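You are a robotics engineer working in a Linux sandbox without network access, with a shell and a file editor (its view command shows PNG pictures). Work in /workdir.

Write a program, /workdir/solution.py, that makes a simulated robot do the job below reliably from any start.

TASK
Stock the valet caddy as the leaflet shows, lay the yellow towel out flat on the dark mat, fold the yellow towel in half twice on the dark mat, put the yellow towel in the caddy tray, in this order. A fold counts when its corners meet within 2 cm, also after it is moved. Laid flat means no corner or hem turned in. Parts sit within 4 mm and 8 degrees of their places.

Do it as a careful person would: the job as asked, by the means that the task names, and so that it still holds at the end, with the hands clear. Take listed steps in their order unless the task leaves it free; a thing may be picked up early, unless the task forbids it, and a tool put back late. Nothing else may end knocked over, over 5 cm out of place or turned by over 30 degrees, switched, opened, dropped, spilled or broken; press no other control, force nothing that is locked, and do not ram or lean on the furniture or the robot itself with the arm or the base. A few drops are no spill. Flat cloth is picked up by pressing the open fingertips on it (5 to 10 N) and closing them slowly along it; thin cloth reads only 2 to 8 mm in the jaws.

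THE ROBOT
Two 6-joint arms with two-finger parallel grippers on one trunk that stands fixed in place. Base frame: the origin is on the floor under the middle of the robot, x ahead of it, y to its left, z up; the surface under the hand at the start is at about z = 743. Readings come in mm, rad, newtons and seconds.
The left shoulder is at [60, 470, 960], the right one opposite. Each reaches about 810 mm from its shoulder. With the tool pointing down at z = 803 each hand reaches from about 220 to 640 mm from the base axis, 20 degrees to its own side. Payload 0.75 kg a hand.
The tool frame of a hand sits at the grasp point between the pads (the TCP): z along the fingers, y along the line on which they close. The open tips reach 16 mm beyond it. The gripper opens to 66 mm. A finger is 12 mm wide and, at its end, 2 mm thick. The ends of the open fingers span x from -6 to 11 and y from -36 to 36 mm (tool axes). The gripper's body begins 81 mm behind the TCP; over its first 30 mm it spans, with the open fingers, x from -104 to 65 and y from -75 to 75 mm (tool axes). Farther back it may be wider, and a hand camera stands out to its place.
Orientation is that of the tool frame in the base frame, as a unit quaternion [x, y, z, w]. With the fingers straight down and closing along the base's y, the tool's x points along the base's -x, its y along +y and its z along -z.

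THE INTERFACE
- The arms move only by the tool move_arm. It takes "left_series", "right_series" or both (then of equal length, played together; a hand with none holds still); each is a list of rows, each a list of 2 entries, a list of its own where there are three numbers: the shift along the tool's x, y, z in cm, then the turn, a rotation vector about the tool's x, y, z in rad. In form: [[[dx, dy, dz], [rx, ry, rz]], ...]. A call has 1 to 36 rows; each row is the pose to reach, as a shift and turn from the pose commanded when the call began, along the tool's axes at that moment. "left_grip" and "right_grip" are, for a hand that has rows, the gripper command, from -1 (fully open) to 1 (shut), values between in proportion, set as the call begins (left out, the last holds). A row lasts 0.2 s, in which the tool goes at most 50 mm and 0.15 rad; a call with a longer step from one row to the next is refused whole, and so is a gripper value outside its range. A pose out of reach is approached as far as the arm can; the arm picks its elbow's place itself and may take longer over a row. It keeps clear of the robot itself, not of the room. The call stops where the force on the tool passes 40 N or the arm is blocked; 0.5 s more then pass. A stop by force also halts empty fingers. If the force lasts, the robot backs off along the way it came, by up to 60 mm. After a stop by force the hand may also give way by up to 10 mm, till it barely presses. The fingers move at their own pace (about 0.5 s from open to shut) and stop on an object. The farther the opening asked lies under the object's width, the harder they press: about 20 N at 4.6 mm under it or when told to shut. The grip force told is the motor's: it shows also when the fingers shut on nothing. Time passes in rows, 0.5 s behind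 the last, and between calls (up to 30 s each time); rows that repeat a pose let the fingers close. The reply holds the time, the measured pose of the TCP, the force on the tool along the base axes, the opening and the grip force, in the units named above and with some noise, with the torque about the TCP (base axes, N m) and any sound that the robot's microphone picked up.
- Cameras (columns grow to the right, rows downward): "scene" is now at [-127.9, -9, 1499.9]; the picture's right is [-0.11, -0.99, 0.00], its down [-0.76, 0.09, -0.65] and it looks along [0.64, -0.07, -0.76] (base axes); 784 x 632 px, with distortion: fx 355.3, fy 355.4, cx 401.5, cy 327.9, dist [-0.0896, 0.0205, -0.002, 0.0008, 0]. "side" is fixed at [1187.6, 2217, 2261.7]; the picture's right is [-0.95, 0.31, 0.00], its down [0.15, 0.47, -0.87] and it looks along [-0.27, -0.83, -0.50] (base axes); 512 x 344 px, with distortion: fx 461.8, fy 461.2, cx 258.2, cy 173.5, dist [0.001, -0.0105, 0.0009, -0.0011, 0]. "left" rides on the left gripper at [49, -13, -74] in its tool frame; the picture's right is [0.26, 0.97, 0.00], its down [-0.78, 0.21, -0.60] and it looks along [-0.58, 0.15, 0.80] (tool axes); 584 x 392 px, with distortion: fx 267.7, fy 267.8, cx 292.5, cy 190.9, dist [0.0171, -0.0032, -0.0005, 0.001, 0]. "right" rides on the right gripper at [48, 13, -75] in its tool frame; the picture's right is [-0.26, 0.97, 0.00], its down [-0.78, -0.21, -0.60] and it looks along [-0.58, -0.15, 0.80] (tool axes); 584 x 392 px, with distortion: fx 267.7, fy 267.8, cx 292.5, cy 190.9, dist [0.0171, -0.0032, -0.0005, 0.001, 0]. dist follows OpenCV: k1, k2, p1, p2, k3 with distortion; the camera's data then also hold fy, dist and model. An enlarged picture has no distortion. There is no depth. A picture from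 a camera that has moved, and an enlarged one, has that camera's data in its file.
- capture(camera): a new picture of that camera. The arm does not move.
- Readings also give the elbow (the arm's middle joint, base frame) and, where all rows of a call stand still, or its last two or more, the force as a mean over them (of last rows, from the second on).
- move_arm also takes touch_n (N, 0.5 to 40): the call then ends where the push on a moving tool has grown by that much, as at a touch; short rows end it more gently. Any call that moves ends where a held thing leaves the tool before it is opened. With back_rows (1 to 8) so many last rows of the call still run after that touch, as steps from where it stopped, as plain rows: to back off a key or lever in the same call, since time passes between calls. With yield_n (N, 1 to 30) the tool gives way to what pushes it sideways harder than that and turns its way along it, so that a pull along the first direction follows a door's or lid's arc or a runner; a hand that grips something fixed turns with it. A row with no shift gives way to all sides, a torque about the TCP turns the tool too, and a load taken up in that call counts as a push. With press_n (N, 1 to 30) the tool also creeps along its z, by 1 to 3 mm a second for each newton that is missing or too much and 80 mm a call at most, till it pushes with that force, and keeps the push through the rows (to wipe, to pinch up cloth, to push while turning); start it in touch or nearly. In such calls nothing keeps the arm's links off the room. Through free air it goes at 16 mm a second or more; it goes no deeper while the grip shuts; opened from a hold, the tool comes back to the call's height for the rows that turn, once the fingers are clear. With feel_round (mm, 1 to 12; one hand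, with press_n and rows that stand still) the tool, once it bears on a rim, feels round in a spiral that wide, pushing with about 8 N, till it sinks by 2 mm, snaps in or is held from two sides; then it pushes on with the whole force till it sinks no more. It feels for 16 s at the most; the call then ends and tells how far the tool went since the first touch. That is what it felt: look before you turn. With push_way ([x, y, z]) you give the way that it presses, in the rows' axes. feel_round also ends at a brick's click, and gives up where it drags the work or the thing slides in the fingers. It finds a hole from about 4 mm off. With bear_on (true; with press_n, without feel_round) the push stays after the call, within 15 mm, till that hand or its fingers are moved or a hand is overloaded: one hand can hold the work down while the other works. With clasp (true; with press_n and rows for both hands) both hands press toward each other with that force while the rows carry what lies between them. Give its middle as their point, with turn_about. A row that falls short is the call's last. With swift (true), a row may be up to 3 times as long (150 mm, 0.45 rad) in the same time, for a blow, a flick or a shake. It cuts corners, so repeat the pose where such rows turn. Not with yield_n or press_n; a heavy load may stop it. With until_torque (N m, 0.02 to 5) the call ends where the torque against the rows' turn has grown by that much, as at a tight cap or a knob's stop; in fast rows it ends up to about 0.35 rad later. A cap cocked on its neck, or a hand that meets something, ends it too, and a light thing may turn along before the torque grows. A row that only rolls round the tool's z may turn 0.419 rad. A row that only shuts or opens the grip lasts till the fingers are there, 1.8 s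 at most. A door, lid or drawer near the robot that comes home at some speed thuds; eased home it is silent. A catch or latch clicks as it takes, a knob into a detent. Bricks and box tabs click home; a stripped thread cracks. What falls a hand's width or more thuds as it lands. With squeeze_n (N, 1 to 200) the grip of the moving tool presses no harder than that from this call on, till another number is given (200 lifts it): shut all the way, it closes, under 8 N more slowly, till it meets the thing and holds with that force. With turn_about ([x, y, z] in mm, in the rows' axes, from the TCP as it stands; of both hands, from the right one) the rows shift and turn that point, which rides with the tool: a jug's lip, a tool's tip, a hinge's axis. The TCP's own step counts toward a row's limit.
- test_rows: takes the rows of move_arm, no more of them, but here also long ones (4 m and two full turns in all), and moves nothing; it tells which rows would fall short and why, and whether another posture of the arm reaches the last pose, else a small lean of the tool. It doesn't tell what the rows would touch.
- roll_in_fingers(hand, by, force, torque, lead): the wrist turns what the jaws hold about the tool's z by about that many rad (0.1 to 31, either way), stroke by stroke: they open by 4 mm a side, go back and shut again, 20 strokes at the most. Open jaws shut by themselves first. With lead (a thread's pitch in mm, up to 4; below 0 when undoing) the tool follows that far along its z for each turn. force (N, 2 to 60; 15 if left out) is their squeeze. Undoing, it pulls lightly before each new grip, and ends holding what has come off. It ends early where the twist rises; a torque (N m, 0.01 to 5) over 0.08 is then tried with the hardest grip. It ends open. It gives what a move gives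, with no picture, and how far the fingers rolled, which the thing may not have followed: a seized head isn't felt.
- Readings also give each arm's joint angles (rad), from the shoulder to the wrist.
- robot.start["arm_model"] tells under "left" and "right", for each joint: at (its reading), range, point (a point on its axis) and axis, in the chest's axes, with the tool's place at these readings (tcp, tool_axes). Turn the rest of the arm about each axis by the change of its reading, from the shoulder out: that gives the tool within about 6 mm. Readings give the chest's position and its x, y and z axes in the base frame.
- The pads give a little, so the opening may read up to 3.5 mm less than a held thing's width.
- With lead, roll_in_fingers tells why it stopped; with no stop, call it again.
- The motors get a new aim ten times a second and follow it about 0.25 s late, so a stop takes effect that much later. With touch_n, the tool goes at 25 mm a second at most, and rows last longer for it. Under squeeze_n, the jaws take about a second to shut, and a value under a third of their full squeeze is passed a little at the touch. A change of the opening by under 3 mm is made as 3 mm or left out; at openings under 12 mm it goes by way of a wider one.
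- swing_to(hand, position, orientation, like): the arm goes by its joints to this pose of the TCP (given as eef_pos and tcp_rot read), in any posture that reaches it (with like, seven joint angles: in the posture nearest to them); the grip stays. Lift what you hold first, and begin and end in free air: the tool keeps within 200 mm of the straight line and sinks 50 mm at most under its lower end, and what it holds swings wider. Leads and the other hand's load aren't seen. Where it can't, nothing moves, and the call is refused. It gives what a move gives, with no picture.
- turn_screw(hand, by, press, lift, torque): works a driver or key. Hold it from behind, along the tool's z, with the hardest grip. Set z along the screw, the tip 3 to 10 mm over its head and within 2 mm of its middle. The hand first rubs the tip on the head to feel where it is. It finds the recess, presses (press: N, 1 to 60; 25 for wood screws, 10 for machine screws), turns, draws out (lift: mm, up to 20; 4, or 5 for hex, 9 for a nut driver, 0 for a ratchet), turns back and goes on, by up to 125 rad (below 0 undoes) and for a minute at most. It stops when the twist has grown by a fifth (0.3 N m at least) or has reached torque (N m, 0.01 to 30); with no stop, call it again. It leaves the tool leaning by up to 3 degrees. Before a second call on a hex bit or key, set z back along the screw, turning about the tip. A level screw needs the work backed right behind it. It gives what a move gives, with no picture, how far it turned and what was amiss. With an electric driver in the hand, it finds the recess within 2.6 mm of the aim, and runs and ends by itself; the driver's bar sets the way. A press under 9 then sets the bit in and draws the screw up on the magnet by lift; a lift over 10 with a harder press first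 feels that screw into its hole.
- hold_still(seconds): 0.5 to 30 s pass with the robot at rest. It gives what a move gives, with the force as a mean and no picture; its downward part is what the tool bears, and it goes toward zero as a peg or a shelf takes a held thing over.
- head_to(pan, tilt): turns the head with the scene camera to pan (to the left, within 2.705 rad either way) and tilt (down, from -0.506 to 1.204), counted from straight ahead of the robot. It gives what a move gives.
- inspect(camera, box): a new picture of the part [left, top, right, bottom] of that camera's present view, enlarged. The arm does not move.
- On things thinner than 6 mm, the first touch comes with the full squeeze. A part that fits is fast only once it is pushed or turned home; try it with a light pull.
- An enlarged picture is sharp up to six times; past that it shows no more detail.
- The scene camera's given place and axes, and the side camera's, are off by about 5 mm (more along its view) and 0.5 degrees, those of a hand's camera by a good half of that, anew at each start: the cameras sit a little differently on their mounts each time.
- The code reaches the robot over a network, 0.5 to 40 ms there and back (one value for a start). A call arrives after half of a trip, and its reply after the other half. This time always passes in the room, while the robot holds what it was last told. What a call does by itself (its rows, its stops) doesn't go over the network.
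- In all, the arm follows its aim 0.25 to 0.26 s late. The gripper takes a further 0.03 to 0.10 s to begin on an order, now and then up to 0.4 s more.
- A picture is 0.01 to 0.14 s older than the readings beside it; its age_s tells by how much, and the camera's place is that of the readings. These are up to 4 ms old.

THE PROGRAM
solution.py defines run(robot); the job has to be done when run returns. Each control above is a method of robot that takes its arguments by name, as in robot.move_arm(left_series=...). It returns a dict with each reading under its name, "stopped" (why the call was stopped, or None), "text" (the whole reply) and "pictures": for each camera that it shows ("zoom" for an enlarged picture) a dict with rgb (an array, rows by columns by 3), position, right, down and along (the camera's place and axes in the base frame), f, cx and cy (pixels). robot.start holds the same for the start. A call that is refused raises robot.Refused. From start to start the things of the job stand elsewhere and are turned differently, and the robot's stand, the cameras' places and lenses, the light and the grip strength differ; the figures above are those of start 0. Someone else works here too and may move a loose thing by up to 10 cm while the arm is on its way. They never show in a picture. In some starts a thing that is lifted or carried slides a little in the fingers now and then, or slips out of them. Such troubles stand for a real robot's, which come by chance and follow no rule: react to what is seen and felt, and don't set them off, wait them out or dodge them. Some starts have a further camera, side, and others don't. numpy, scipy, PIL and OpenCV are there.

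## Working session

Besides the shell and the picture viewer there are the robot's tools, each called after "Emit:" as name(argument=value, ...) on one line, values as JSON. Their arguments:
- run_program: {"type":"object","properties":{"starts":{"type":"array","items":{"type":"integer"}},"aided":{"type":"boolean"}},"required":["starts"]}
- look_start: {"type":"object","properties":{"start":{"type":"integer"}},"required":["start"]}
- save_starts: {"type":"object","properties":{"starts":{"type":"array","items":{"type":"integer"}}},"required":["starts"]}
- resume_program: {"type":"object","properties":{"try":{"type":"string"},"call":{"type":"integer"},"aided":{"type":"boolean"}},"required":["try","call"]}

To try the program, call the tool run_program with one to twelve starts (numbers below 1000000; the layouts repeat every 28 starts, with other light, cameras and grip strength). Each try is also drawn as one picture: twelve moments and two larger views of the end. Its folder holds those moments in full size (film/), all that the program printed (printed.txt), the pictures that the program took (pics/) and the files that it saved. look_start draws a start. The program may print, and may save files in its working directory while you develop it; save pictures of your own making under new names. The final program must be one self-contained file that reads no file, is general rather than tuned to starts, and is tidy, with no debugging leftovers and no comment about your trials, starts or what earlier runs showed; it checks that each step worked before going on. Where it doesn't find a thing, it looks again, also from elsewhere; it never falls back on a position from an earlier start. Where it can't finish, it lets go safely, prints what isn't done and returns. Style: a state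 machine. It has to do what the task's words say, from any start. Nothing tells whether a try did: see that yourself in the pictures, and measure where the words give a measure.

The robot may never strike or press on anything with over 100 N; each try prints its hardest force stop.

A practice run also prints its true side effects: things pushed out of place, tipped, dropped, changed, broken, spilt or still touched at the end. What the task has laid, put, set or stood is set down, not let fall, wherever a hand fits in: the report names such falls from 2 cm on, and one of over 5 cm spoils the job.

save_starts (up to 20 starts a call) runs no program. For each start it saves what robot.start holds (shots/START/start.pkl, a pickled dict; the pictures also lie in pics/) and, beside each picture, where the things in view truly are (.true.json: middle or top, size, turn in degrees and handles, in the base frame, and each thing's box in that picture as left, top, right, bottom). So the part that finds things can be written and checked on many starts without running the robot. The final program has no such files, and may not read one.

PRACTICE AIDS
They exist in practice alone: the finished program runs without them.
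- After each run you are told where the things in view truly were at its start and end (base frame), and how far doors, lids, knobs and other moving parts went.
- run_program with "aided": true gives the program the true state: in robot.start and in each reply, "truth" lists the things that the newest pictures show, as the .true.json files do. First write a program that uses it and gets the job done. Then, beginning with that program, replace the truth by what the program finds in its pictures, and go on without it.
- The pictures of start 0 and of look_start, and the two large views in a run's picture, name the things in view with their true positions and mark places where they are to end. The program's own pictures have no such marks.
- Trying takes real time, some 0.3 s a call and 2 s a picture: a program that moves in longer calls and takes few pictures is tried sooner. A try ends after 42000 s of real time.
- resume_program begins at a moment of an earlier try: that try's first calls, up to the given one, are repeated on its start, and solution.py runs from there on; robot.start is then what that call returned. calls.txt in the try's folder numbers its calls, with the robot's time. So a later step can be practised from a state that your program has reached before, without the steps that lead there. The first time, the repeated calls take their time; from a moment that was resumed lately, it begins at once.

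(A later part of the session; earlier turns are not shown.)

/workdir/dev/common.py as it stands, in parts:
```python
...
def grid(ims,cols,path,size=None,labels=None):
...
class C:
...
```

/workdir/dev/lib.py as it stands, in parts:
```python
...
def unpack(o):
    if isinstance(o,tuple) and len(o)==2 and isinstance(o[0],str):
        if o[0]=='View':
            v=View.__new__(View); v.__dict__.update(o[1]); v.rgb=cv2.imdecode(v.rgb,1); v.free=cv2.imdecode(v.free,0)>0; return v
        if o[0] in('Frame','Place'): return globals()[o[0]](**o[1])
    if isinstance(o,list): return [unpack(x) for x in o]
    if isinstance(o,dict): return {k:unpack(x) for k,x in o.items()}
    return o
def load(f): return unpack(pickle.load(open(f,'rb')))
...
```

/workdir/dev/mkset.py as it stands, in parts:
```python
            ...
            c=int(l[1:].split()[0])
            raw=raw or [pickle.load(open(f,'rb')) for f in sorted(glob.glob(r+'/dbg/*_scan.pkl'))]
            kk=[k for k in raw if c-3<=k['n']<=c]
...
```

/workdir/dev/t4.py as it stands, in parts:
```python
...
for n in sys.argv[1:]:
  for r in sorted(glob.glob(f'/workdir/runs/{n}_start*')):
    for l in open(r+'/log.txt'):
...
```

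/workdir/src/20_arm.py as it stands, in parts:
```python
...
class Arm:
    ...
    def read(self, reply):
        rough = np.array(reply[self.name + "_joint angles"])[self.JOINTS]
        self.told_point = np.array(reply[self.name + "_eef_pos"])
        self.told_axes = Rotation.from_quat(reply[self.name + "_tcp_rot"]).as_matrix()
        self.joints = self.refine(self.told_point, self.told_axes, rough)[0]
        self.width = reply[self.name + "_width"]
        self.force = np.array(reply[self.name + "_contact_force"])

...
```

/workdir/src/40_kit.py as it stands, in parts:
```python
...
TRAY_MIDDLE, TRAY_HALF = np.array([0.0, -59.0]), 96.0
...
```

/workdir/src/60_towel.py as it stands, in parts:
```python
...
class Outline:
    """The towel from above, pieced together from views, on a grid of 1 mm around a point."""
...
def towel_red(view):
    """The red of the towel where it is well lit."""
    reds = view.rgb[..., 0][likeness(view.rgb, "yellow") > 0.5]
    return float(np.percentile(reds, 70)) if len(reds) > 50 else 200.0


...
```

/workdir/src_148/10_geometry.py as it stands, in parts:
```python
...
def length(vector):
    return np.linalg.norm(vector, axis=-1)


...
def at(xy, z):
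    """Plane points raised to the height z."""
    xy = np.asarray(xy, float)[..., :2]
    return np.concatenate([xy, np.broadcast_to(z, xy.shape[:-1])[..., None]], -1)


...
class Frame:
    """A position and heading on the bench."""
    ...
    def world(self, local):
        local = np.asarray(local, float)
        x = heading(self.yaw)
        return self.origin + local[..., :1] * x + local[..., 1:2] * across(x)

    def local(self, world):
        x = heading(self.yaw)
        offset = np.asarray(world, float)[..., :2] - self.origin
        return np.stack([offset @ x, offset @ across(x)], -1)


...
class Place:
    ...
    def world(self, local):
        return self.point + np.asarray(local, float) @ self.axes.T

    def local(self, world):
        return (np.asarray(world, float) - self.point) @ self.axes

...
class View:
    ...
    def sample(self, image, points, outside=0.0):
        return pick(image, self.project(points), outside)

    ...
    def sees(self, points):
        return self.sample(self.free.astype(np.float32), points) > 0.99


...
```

View /workdir/view/a.png

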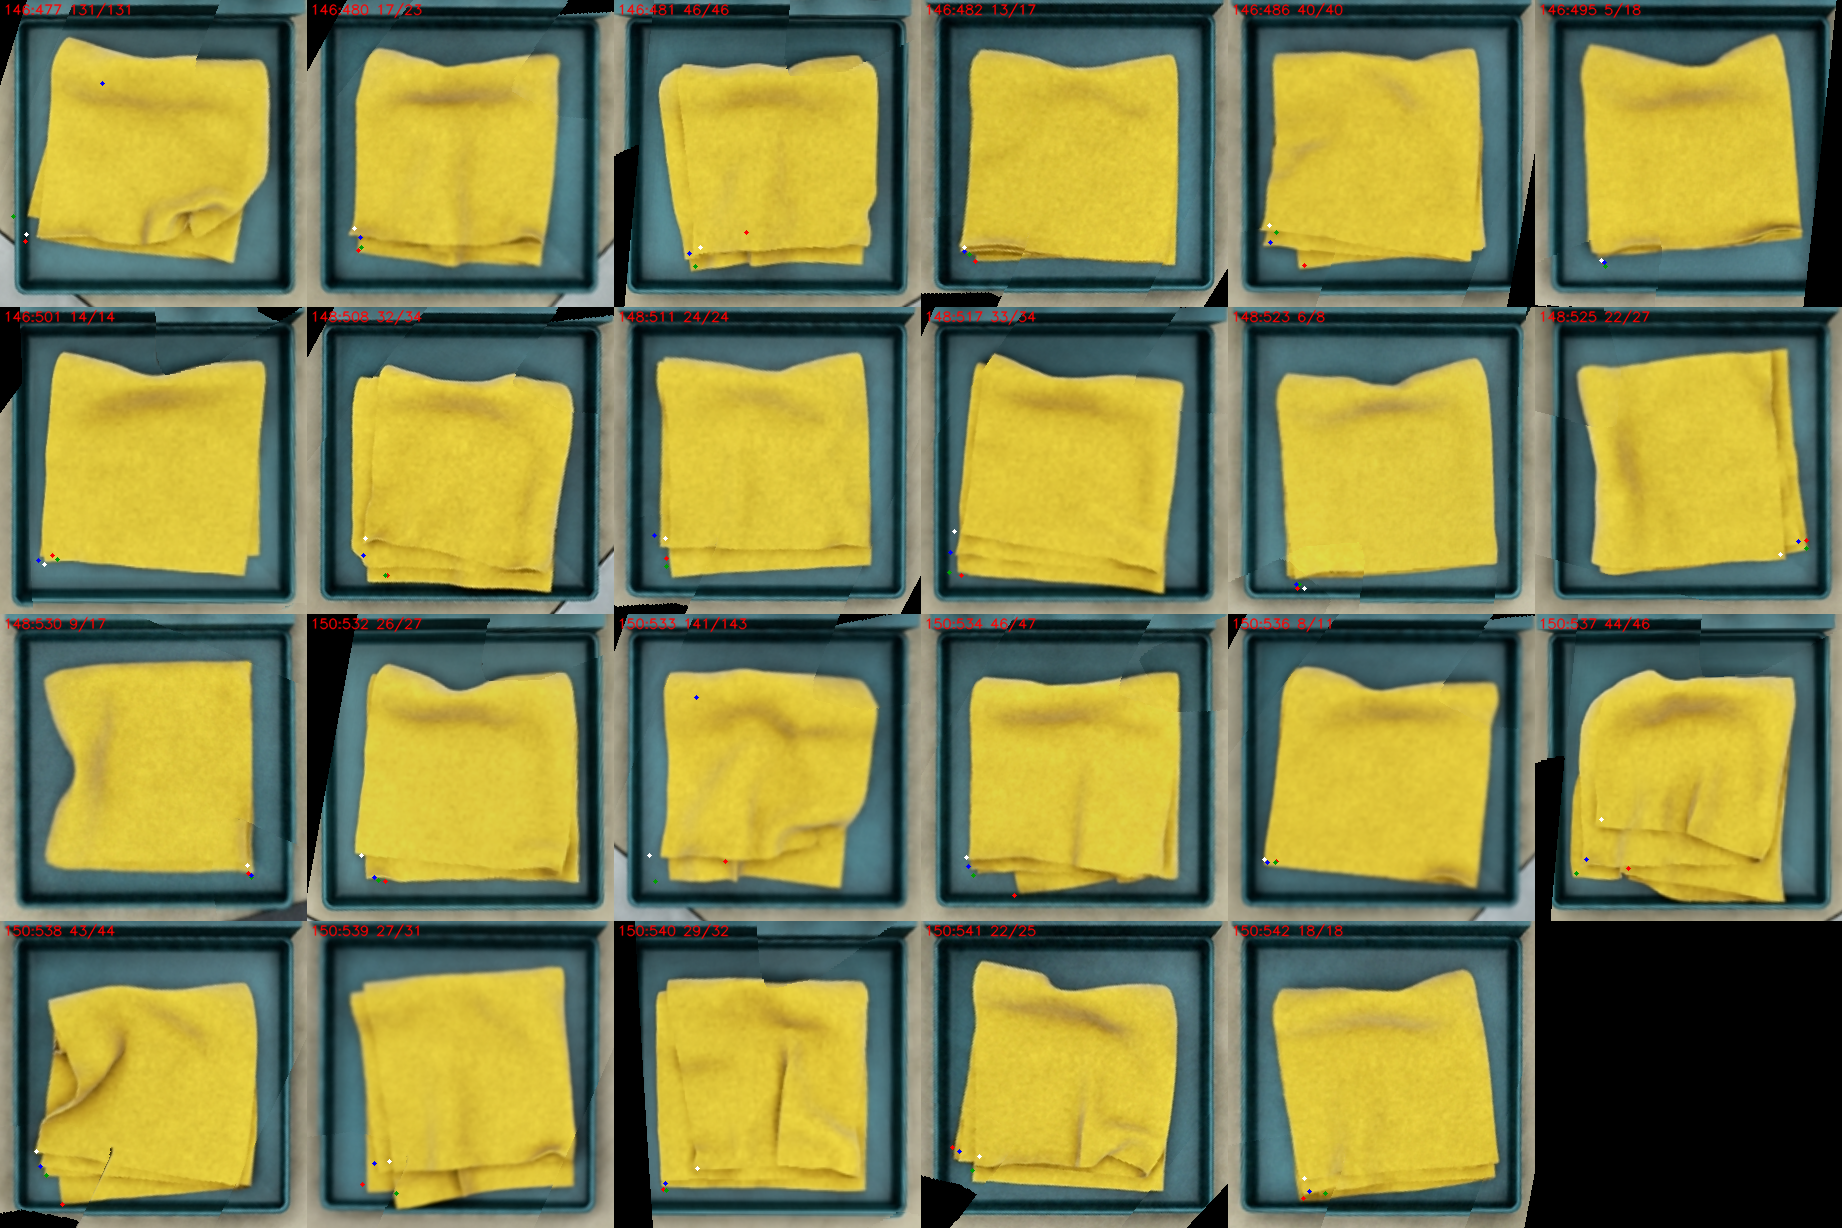

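```bash
cd /workdir/dev; cat > ve2.py <<'EOF'
from lib import *
ims=[];lab=[]
for e in pickle.load(open('/tmp/set.pkl','rb')):
    if e['tag']!=sys.argv[1] or int(e['run'][:3])<int(sys.argv[2]): continue
    k=unpack(e['k']); F=Frame(*e['caddy']); u=np.arange(-115,115,0.75); F=Frame(F.world(TRAY_MIDDLE),F.yaw)
    if e['tag'] in('rough','fold2'): F=Frame(Outline(k['obj'],k['around'],200).middle,math.pi/2)
    P=at(F.world(np.dstack(np.meshgrid(u,u[::-1]))),752.)
    tot=0;w=0
    for v in k['obj']:
        s=v.sees(P)[...,None]*1.0; tot=tot+s*v.sample(v.rgb,P)*225/towel_red(v)*(np.asarray(w)==0); w=np.maximum(w,s)
    im=np.clip(tot,0,255).astype(np.uint8); C=e['C']; D=C[:,None]-C
    for i,p in enumerate(C):
        a=F.local(p); cv2.circle(im,(int((a[0]+115)/.75),int((115-a[1])/.75)),2,[(255,0,0),(0,160,0),(0,0,255),(255,255,255)][i],-1)
    ims.append(im); lab.append('%s %d/%d'%(e['run'],length(D[...,:2]).max(),length(D).max()))
grid(ims,6,'/workdir/view/a.png',size=(307,307),labels=lab)
EOF
python3 ve2.py fold2 146
```

```text
(no output)
```

View /workdir/view/a.png

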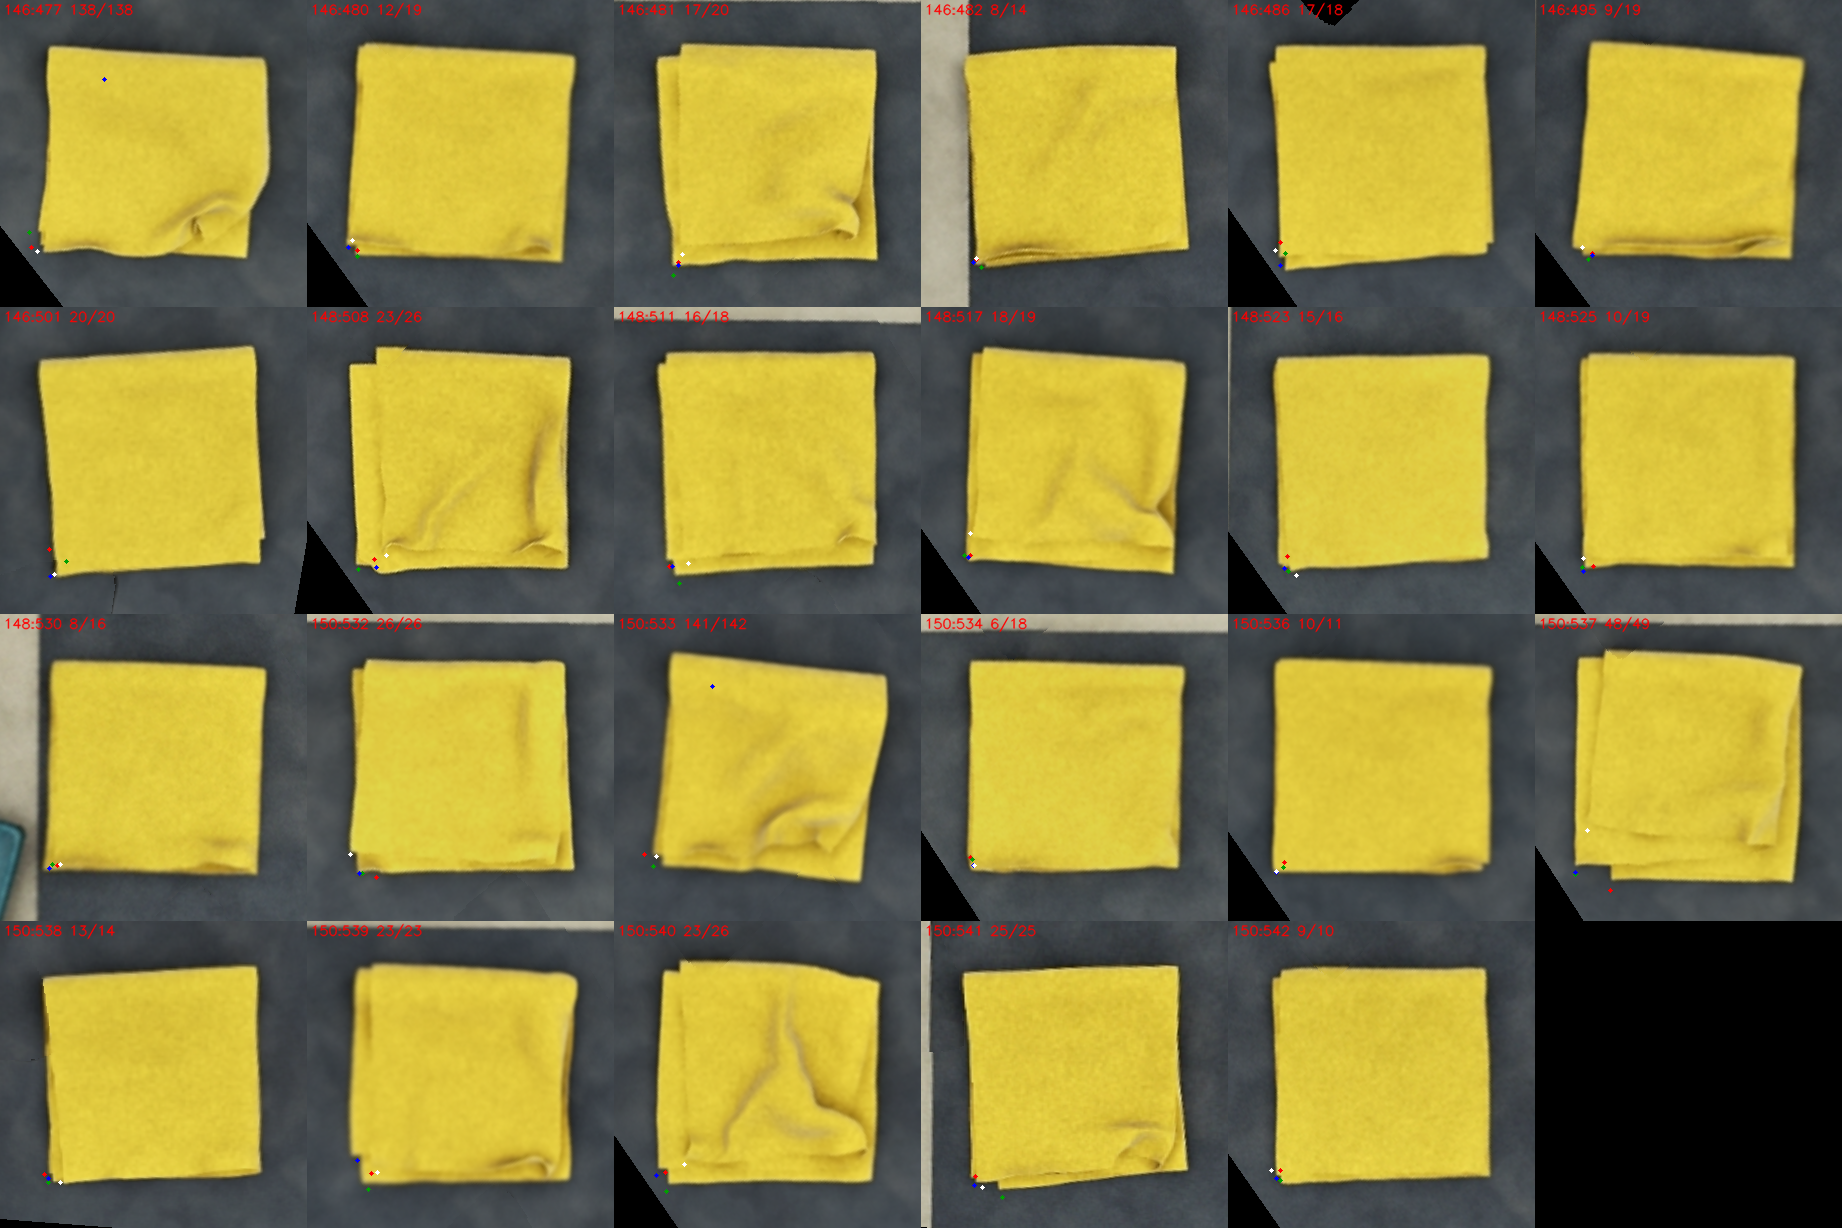

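```bash
cd /workdir; for s in 537 543; do sed -n '/== FOLD_ONCE/,/== MATCH_AGAIN/p' runs/150_start$s/log.txt | grep -v "  down\|  pressed\|SAVED\|  drag\|  pinched" | sed 's/ top .*//' | cut -c1-190; echo; done
```

```text
[489 783s 1335r] == FOLD_ONCE
[490 783s 1336r] TOWEL before [[598.0,43.0,750.0],[609.0,-272.0,746.0],[304.0,-278.0,744.0],[288.0,38.0,744.0]] open 0.97
[490 783s 1336r] ERR true [-2.67,-2.34]
[504 809s 1379r] ERR landed [2.66,-2.94,1.08] [-0.54,-1.42,0.62]
[505 816s 1399r] ERR shut [-1.9,-7.3,0.4] [0.81,0.46,0.36] [2.00,7.40]
[509 828s 1437r] TOWEL hung [[331.0,-234.0,748.0],[617.0,-197.0,771.0],[623.0,-212.0,771.0],[338.0,-255.0,757.0]] open 0.11
[509 828s 1437r] ERR end [460.9,-40.0] [359.2,-210.0,901.8] [564.9,-214.2,917.4]
[511 832s 1453r] TOWEL fold1 [[312.0,-176.0,744.0],[618.0,-165.0,744.0],[623.0,-172.0,744.0],[309.0,-175.0,745.0]] open 0.47
[514 837s 1462r] == MATCH_ONCE
[516 840s 1465r] TOWEL turned [[312.0,-176.0,744.0],[618.0,-165.0,744.0],[623.0,-172.0,744.0],[309.0,-175.0,745.0]] open 0.48
[516 840s 1465r] FOLD turned [306.0,311.0,3.0,9.0,309.0,314.0]
[520 846s 1472r] measures [457.9,-103.2] 0.03 [-3.42,-0.11,-2.35,-4.21] rag 11.57 area 0.52
[529 862s 1505r] SWEEP [0.0] reach [57.5] edge [0.0] L3(52,z2) L4(49,z1)
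[533 865s 1520r] SWEEP [-12.2] reach [60.0] edge [-9.8] L3(52,z3) L4(61,z1)
[537 868s 1536r] SWEEP [-23.2] reach [71.7] edge [-9.0] L3(54,z3) L4(72,z1)
[540 871s 1551r] SWEEP end [-6.9] [-5.8] L3(41,z2) L4(56,z1)
[543 874s 1562r] TOWEL swept [[311.0,-176.0,744.0],[618.0,-165.0,744.0],[620.0,-172.0,744.0],[307.0,-173.0,745.0]] open 0.47
[552 887s 1585r] SWEEP [0.0] reach [54.0] edge [0.0] L1(47,z2) L2(54,z2)
[556 890s 1595r] SWEEP [-7.9] reach [55.3] edge [-6.6] L1(54,z1) L2(53,z5)
[560 893s 1606r] SWEEP [-16.6] reach [63.7] edge [-6.8] L1(63,z1) L2(50,z9)
[564 898s 1622r] SWEEP end [-5.0] [-2.81] L1(52,z1) L2(46,z8)
[567 901s 1631r] TOWEL swept [[311.0,-176.0,744.0],[618.0,-165.0,744.0],[624.0,-160.0,750.0],[312.0,-177.0,745.0]] open 0.49
[571 906s 1637r] measures [457.4,-94.7] 0.03 [-4.87,-2.08,-0.12,-2.97] rag 9.03 area 0.52
[571 906s 1637r] == FOLD_AGAIN
[582 928s 1676r]   scooped [331.9,-154.8] [-0.62,-1.39] 2.20
[582 928s 1676r] ERR scooped right 2.20
[591 939s 1719r]   scooped [328.5,-37.2] [0.85,-2.35] 1.80
[591 939s 1719r] ERR scooped left 1.80
[592 939s 1720r] TOWEL held [[324.0,-163.0,755.0],[618.0,-165.0,744.0],[623.0,-163.0,748.0],[331.0,-172.0,758.0]] open 0.46
[592 939s 1720r] ERR held [31.8,23.0] [32.5,-20.3] [1.80,2.20]
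[594 943s 1736r] TOWEL pulled [[244.0,-171.0,910.0],[480.0,-178.0,746.0],[465.0,-202.0,744.0],[249.0,-174.0,918.0]] open 0.37
[596 946s 1747r] ERR lower [463.8,-175.7] [475.4,-203.6]
[596 946s 1747r] shy [0.60,0.00]
[600 952s 1773r] TOWEL placed [[440.0,-193.0,762.0],[480.0,-178.0,745.0],[467.0,-204.0,744.0],[448.0,-199.0,763.0]] open 0.27
[600 952s 1773r] ERR tips [0.58,-0.68,-0.04] [0.27,0.93,0.11]
[603 956s 1781r] == MATCH_AGAIN

[469 746s 1312r] == FOLD_ONCE
[470 746s 1313r] TOWEL before [[582.0,178.0,744.0],[594.0,-129.0,753.0],[285.0,-151.0,744.0],[266.0,161.0,744.0]] open 0.99
[470 746s 1313r] ERR true [-2.0,-0.24]
[484 772s 1354r] ERR landed [-0.33,0.69,0.6] [-1.16,-1.07,0.28]
[485 776s 1368r] ERR shut [-0.11,-1.12,1.7] [0.36,0.12,0.05] [3.10,2.10]
[489 790s 1418r] TOWEL hung [[281.0,-200.0,760.0],[578.0,-170.0,767.0],[591.0,-182.0,764.0],[288.0,-201.0,761.0]] open 0.10
[489 790s 1418r] ERR end [432.0,-9.7] [323.4,-181.9,905.9] [538.6,-180.1,908.3]
[491 794s 1437r] TOWEL fold1 [[281.0,-139.0,744.0],[582.0,-124.0,747.0],[593.0,-141.0,744.0],[289.0,-147.0,744.0]] open 0.47
[494 798s 1444r] == MATCH_ONCE
[496 801s 1448r] TOWEL turned [[281.0,-139.0,744.0],[582.0,-124.0,747.0],[593.0,-142.0,744.0],[289.0,-147.0,744.0]] open 0.50
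[496 801s 1448r] FOLD turned [301.0,312.0,11.0,21.0,294.0,304.0]
[500 807s 1454r] measures [435.4,-68.1] 0.01 [1.42,-0.6,-2.35,-4.25] rag 7.62 area 0.52
[509 824s 1487r] SWEEP [0.0] reach [49.3] edge [0.0] L3(51,z1) L4(43,z1)
[513 827s 1504r] SWEEP [-12.2] reach [57.5] edge [-4.01] L3(52,z3) L4(56,z1)
[516 830s 1519r] SWEEP end [-1.45] [-0.01] L3(47,z2) L4(45,z1)
[519 833s 1531r] TOWEL swept [[281.0,-139.0,744.0],[582.0,-124.0,747.0],[593.0,-142.0,744.0],[288.0,-145.0,744.0]] open 0.50
[528 847s 1555r] SWEEP [0.0] reach [50.8] edge [0.0] L1(31,z6) L2(48,z9)
[532 850s 1565r] SWEEP [-6.6] reach [51.3] edge [-6.0] L1(37,z1) L2(50,z1)
[535 851s 1574r] SWEEP [-13.3] reach [54.9] edge [-9.2] L1(45,z4) L2(45,z11)
[539 856s 1591r] SWEEP end [-5.7] [-5.2] L1(39,z1) L2(43,z9)
[542 859s 1600r] TOWEL swept [[281.0,-139.0,744.0],[583.0,-126.0,744.0],[592.0,-135.0,747.0],[289.0,-145.0,744.0]] open 0.50
[548 866s 1608r] measures [434.9,-62.8] 0.02 [2.69,-0.06,-4.23,-3.41] rag 6.73 area 0.53
[548 866s 1608r] == FOLD_AGAIN
[559 890s 1644r]   scooped [308.7,-123.2] [3.57,4.2] 2.10
[559 890s 1644r] ERR scooped right 2.10
[567 900s 1679r]   scooped [304.0,-3.5] [2.64,1.07] 1.90
[567 900s 1679r] ERR scooped left 1.90
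[568 900s 1680r] TOWEL held [[293.0,-134.0,754.0],[583.0,-126.0,744.0],[592.0,-135.0,747.0],[312.0,-138.0,766.0]] open 0.48
[568 900s 1680r] ERR held [32.5,22.1] [31.0,-19.6] [1.90,2.10]
[570 903s 1694r] TOWEL pulled [[181.0,-59.0,788.0],[468.0,-138.0,744.0],[459.0,-171.0,744.0],[243.0,-140.0,926.0]] open 0.40
[572 906s 1704r] ERR lower [454.3,-138.3] [467.0,-170.3]
[572 906s 1704r] shy [0.60,0.00]
[576 912s 1727r] TOWEL placed [[327.0,18.0,752.0],[468.0,-138.0,744.0],[457.0,-172.0,743.0],[442.0,-169.0,770.0]] open 0.28
[576 912s 1727r] ERR tips [1.73,-0.03,1.92] [1.7,-1.2,5.6]
[579 916s 1736r] == MATCH_AGAIN
```

```bash
cd /workdir/dev; cat > ve3.py <<'EOF'
"""strip just before FOLD_AGAIN"""
from lib import *
import re
ims=[];lab=[]
for n in sys.argv[1:]:
  for r in sorted(glob.glob(f'/workdir/runs/{n}_start*')):
    L=open(r+'/log.txt').read().split('\n')
    cs=[int(l[1:].split()[0]) for l in L if '== FOLD_AGAIN' in l]
    if not cs: continue
    raw=[pickle.load(open(f,'rb')) for f in sorted(glob.glob(r+'/dbg/*_scan.pkl'))]
    k=unpack([k for k in raw if k['n']<=cs[0]][-1])
    F=Frame(Outline(k['obj'],k['around'],300).middle,math.pi/2)
    P=at(F.world(np.dstack(np.meshgrid(np.arange(-105,105,0.9),np.arange(-180,180,0.9)[::-1]))),748.)
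    tot=0;w=0
    for v in k['obj']:
        s=v.sees(P)[...,None]*1.0; tot=tot+s*v.sample(v.rgb,P)*225/towel_red(v)*(np.asarray(w)==0); w=np.maximum(w,s)
    tot=np.clip((tot[...,0]-225)*3.5+170,0,255)
    ims.append(np.dstack([tot]*3).astype(np.uint8)); lab.append(r[-12:].replace('_start',':'))
grid(ims,8,'/workdir/view/a.png',size=(234,400),labels=lab)
EOF
python3 ve3.py 146 148 150
```

```text
(no output)
```

View /workdir/view/a.png

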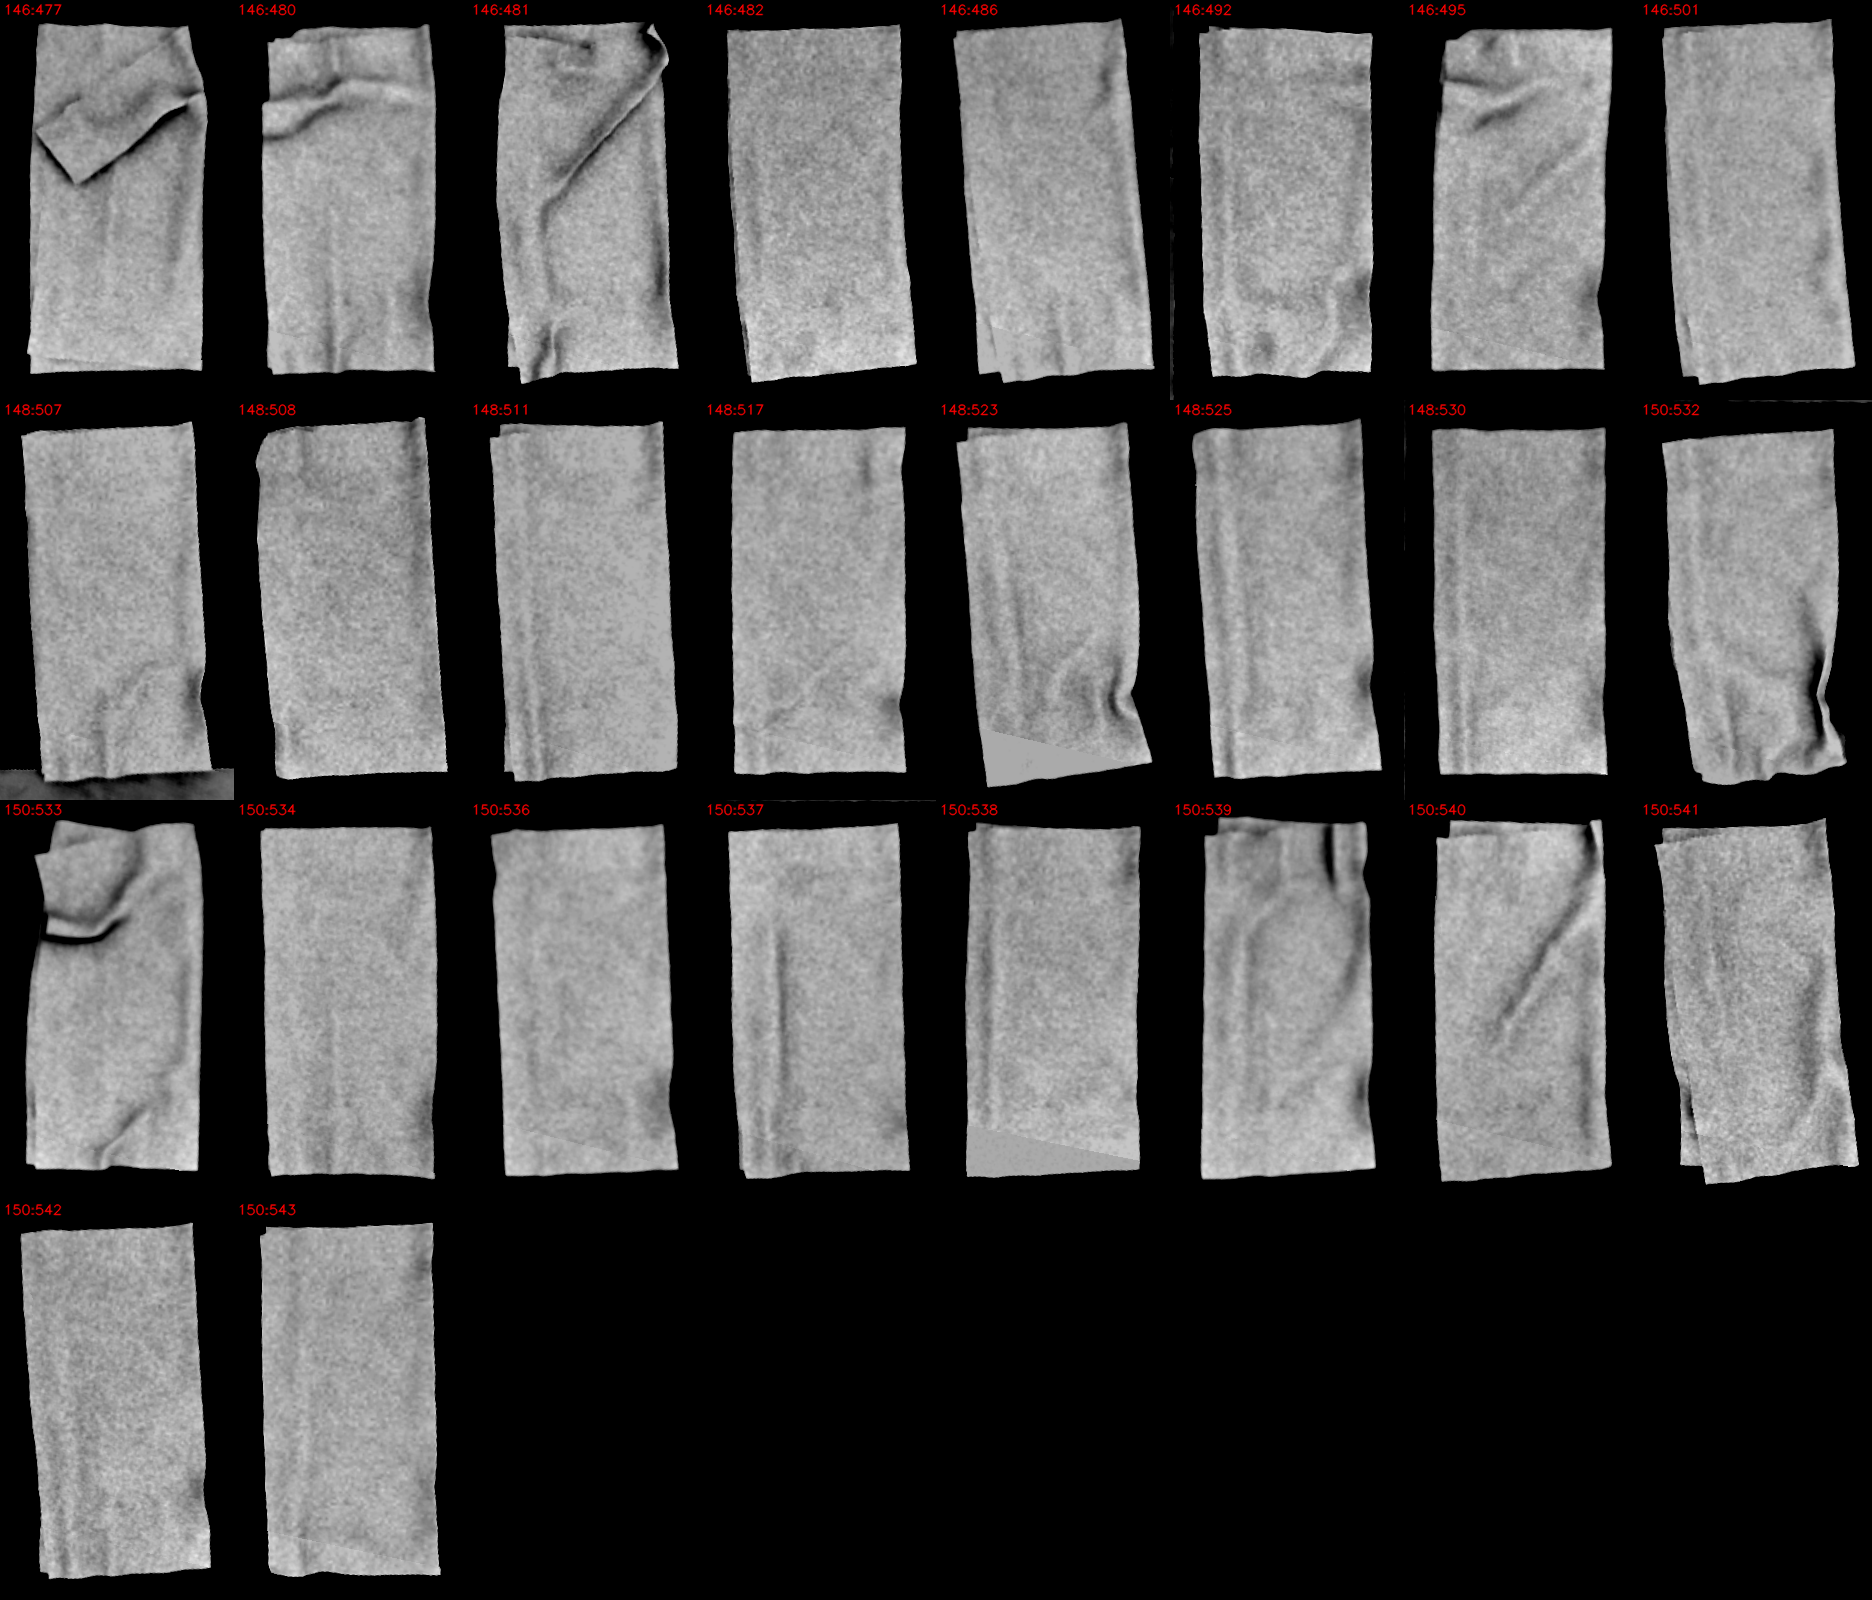

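```bash
cd /workdir/dev; cat > t21.py <<'EOF'
import glob,re,numpy as np,sys
for n in sys.argv[1:]:
  for r in sorted(glob.glob(f'/workdir/runs/{n}_start*')):
    row=None
    for l in open(r+'/log.txt'):
        if 'TOWEL before' in l:
            B=np.array(eval(re.search(r'\[\[.*?\]\]',l)[0])); d=B[:,:2]-B[:,:2].mean(0); I=[int((d@w).argmax()) for w in ([1,-1],[-1,-1],[-1,1],[1,1])]
            B=B[I]; s=lambda a,b:np.linalg.norm(B[a]-B[b])
            row=[r[-12:].replace('_start',':'),'left%d right%d near%d far%d'%(s(2,3),s(0,1),s(1,2),s(0,3))]
        if row is None: continue
        if 'ERR shut' in l: row.append(l.split()[-1])
        m=re.search(r'TOWEL (hung|turned|swept|matched) (\[\[.*?\]\])',l)
        if m:
            C=np.array(eval(m[2]))[I]; f=lambda v:'%d,%d'%(-v[1],v[0])
            if m[1]=='hung': row.append('hung n(%s,z%d) f(%s,z%d)'%(f(C[2]-C[3]),C[2,2]-C[3,2],f(C[1]-C[0]),C[1,2]-C[0,2]))
            elif m[1]=='turned': row.append('laid n(%s) f(%s)'%(f(C[2]-C[3]),f(C[1]-C[0]))); row.append('')
            else: row[-1]=m[1]+' n(%s) f(%s)'%(f(C[2]-C[3]),f(C[1]-C[0]))
        if '== FOLD_AGAIN' in l or 'TROUBLE' in l: print(*row); row=None
EOF
python3 t21.py 146 148 150; sed -i 's/== FOLD_AGAIN/FOLD turned/; s/k=unpack(\[k for k in raw if k\[.n.\]<=cs\[0\]\]\[-1\])/k=unpack([k for k in raw if k["n"]>=cs[0]][0])/' ve3.py; python3 ve3.py 146 148 150
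```

```text
146:477 left314 right309 near318 far315 [6.40,2.00] hung n(6,74,z26) f(30,-11,z-4) laid n(-1,94) f(7,-21) swept n(4,98) f(3,-19)
146:479 left304 right306 near317 far315 [3.20,2.10] hung n(8,-14,z14) f(24,-3,z-21) laid n(9,-6) f(31,-7) matched n(-14,-14) f(31,-14)
146:480 left313 right312 near317 far315 [2.20,1.90] hung n(18,6,z10) f(12,6,z1) laid n(24,-8) f(7,3) swept n(6,-1) f(-5,6)
146:481 left313 right311 near315 far314 [1.70,2.10] hung n(44,28,z12) f(14,16,z9) laid n(18,30) f(4,13) swept n(-3,12) f(-12,15)
146:482 left316 right317 near317 far315 [2.00,1.70] hung n(11,18,z8) f(29,-8,z-2) laid n(7,2) f(14,0) matched n(1,5) f(-3,3)
146:486 left317 right316 near318 far316 [7.30,1.80] hung n(25,-7,z40) f(2,1,z-2) laid n(-40,-16) f(18,-15) matched n(3,7) f(-22,9)
146:489 left315 right302 near316 far308 [2.10,1.80] hung n(30,2,z35) f(20,-16,z27) laid n(-30,-5) f(-27,-14) 
146:492 left314 right314 near318 far313 [3.40,2.10] hung n(20,32,z2) f(2,11,z-6) laid n(11,5) f(9,20) swept n(9,7) f(-5,28)
146:495 left316 right307 near318 far314 [1.90,1.90] hung n(33,8,z10) f(12,0,z-1) laid n(26,-9) f(4,-2) swept n(12,-8) f(2,-2)
146:496 left302 right315 near318 far316 [5.70,10.70] hung n(18,-1,z2) f(10,13,z1) laid n(29,4) f(7,18) matched n(-5,6) f(15,16)
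146:501 left312 right315 near318 far313 [3.70,2.00] hung n(32,30,z-11) f(1,1,z-5) laid n(12,0) f(14,2) matched n(2,9) f(-14,9)
148:507 left313 right316 near317 far312 [2.20,1.90] hung n(16,-14,z8) f(10,13,z3) laid n(2,-5) f(11,2) swept n(5,3) f(-3,7)
148:508 left309 right307 near303 far308 [1.90,1.90] hung n(21,7,z17) f(21,9,z-7) laid n(7,10) f(9,5) swept n(4,11) f(0,9)
148:511 left316 right318 near318 far314 [2.00,2.00] hung n(15,-1,z11) f(9,11,z4) laid n(12,7) f(2,7) swept n(9,12) f(-10,9)
148:517 left315 right315 near318 far310 [2.00,2.00] hung n(14,-10,z12) f(23,7,z1) laid n(-2,-4) f(8,2) swept n(0,0) f(-1,2)
148:523 left312 right300 near317 far310 [2.00,2.30] hung n(11,6,z-1) f(20,16,z-10) laid n(12,7) f(24,18) swept n(10,14) f(15,19)
148:525 left299 right293 near317 far306 [2.20,2.10] hung n(18,-15,z-4) f(11,9,z-1) laid n(17,-11) f(14,-2) swept n(19,-2) f(2,4)
148:530 left313 right313 near317 far310 [2.30,2.30] hung n(14,4,z6) f(27,4,z3) laid n(7,0) f(4,2) swept n(7,2) f(0,-1)
150:532 left309 right315 near315 far310 [5.00,2.30] hung n(17,0,z5) f(18,-3,z4) laid n(4,0) f(4,0) swept n(2,1) f(5,1)
150:533 left309 right317 near313 far308 [2.80,8.50] hung n(32,11,z-2) f(5,12,z-14) laid n(49,36) f(20,1) matched n(20,33) f(-8,5)
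150:534 left318 right306 near318 far308 [2.20,2.20] hung n(20,0,z30) f(22,0,z-7) laid n(-24,-4) f(7,-5) swept n(4,3) f(-3,4)
150:536 left314 right317 near303 far316 [2.10,2.10] hung n(21,19,z4) f(11,11,z4) laid n(20,-2) f(4,1) swept n(17,10) f(0,0)
150:537 left310 right305 near316 far315 [2.00,7.40] hung n(21,7,z9) f(15,6,z0) laid n(-1,-3) f(7,5) swept n(1,1) f(-5,6)
150:538 left311 right316 near318 far315 [5.10,2.00] hung n(4,-6,z2) f(24,9,z1) laid n(17,4) f(6,4) swept n(7,8) f(0,5)
150:539 left307 right308 near318 far317 [2.20,2.50] hung n(-1,5,z5) f(5,12,z4) laid n(13,12) f(1,12) swept n(12,18) f(1,14)
150:540 left313 right317 near318 far313 [2.20,8.90] hung n(17,1,z10) f(18,6,z17) laid n(10,11) f(-18,11) swept n(11,16) f(-2,14)
150:541 left310 right317 near318 far312 [6.30,2.10] hung n(25,-9,z2) f(14,3,z0) laid n(9,-4) f(14,8) matched n(8,16) f(-23,18)
150:542 left311 right301 near316 far313 [2.10,2.10] hung n(0,-12,z14) f(13,-2,z0) laid n(-1,-5) f(7,0) swept n(4,2) f(-8,6)
150:543 left316 right309 near312 far307 [3.10,2.10] hung n(1,7,z1) f(12,13,z-3) laid n(8,8) f(18,11) swept n(6,8) f(9,9)
```

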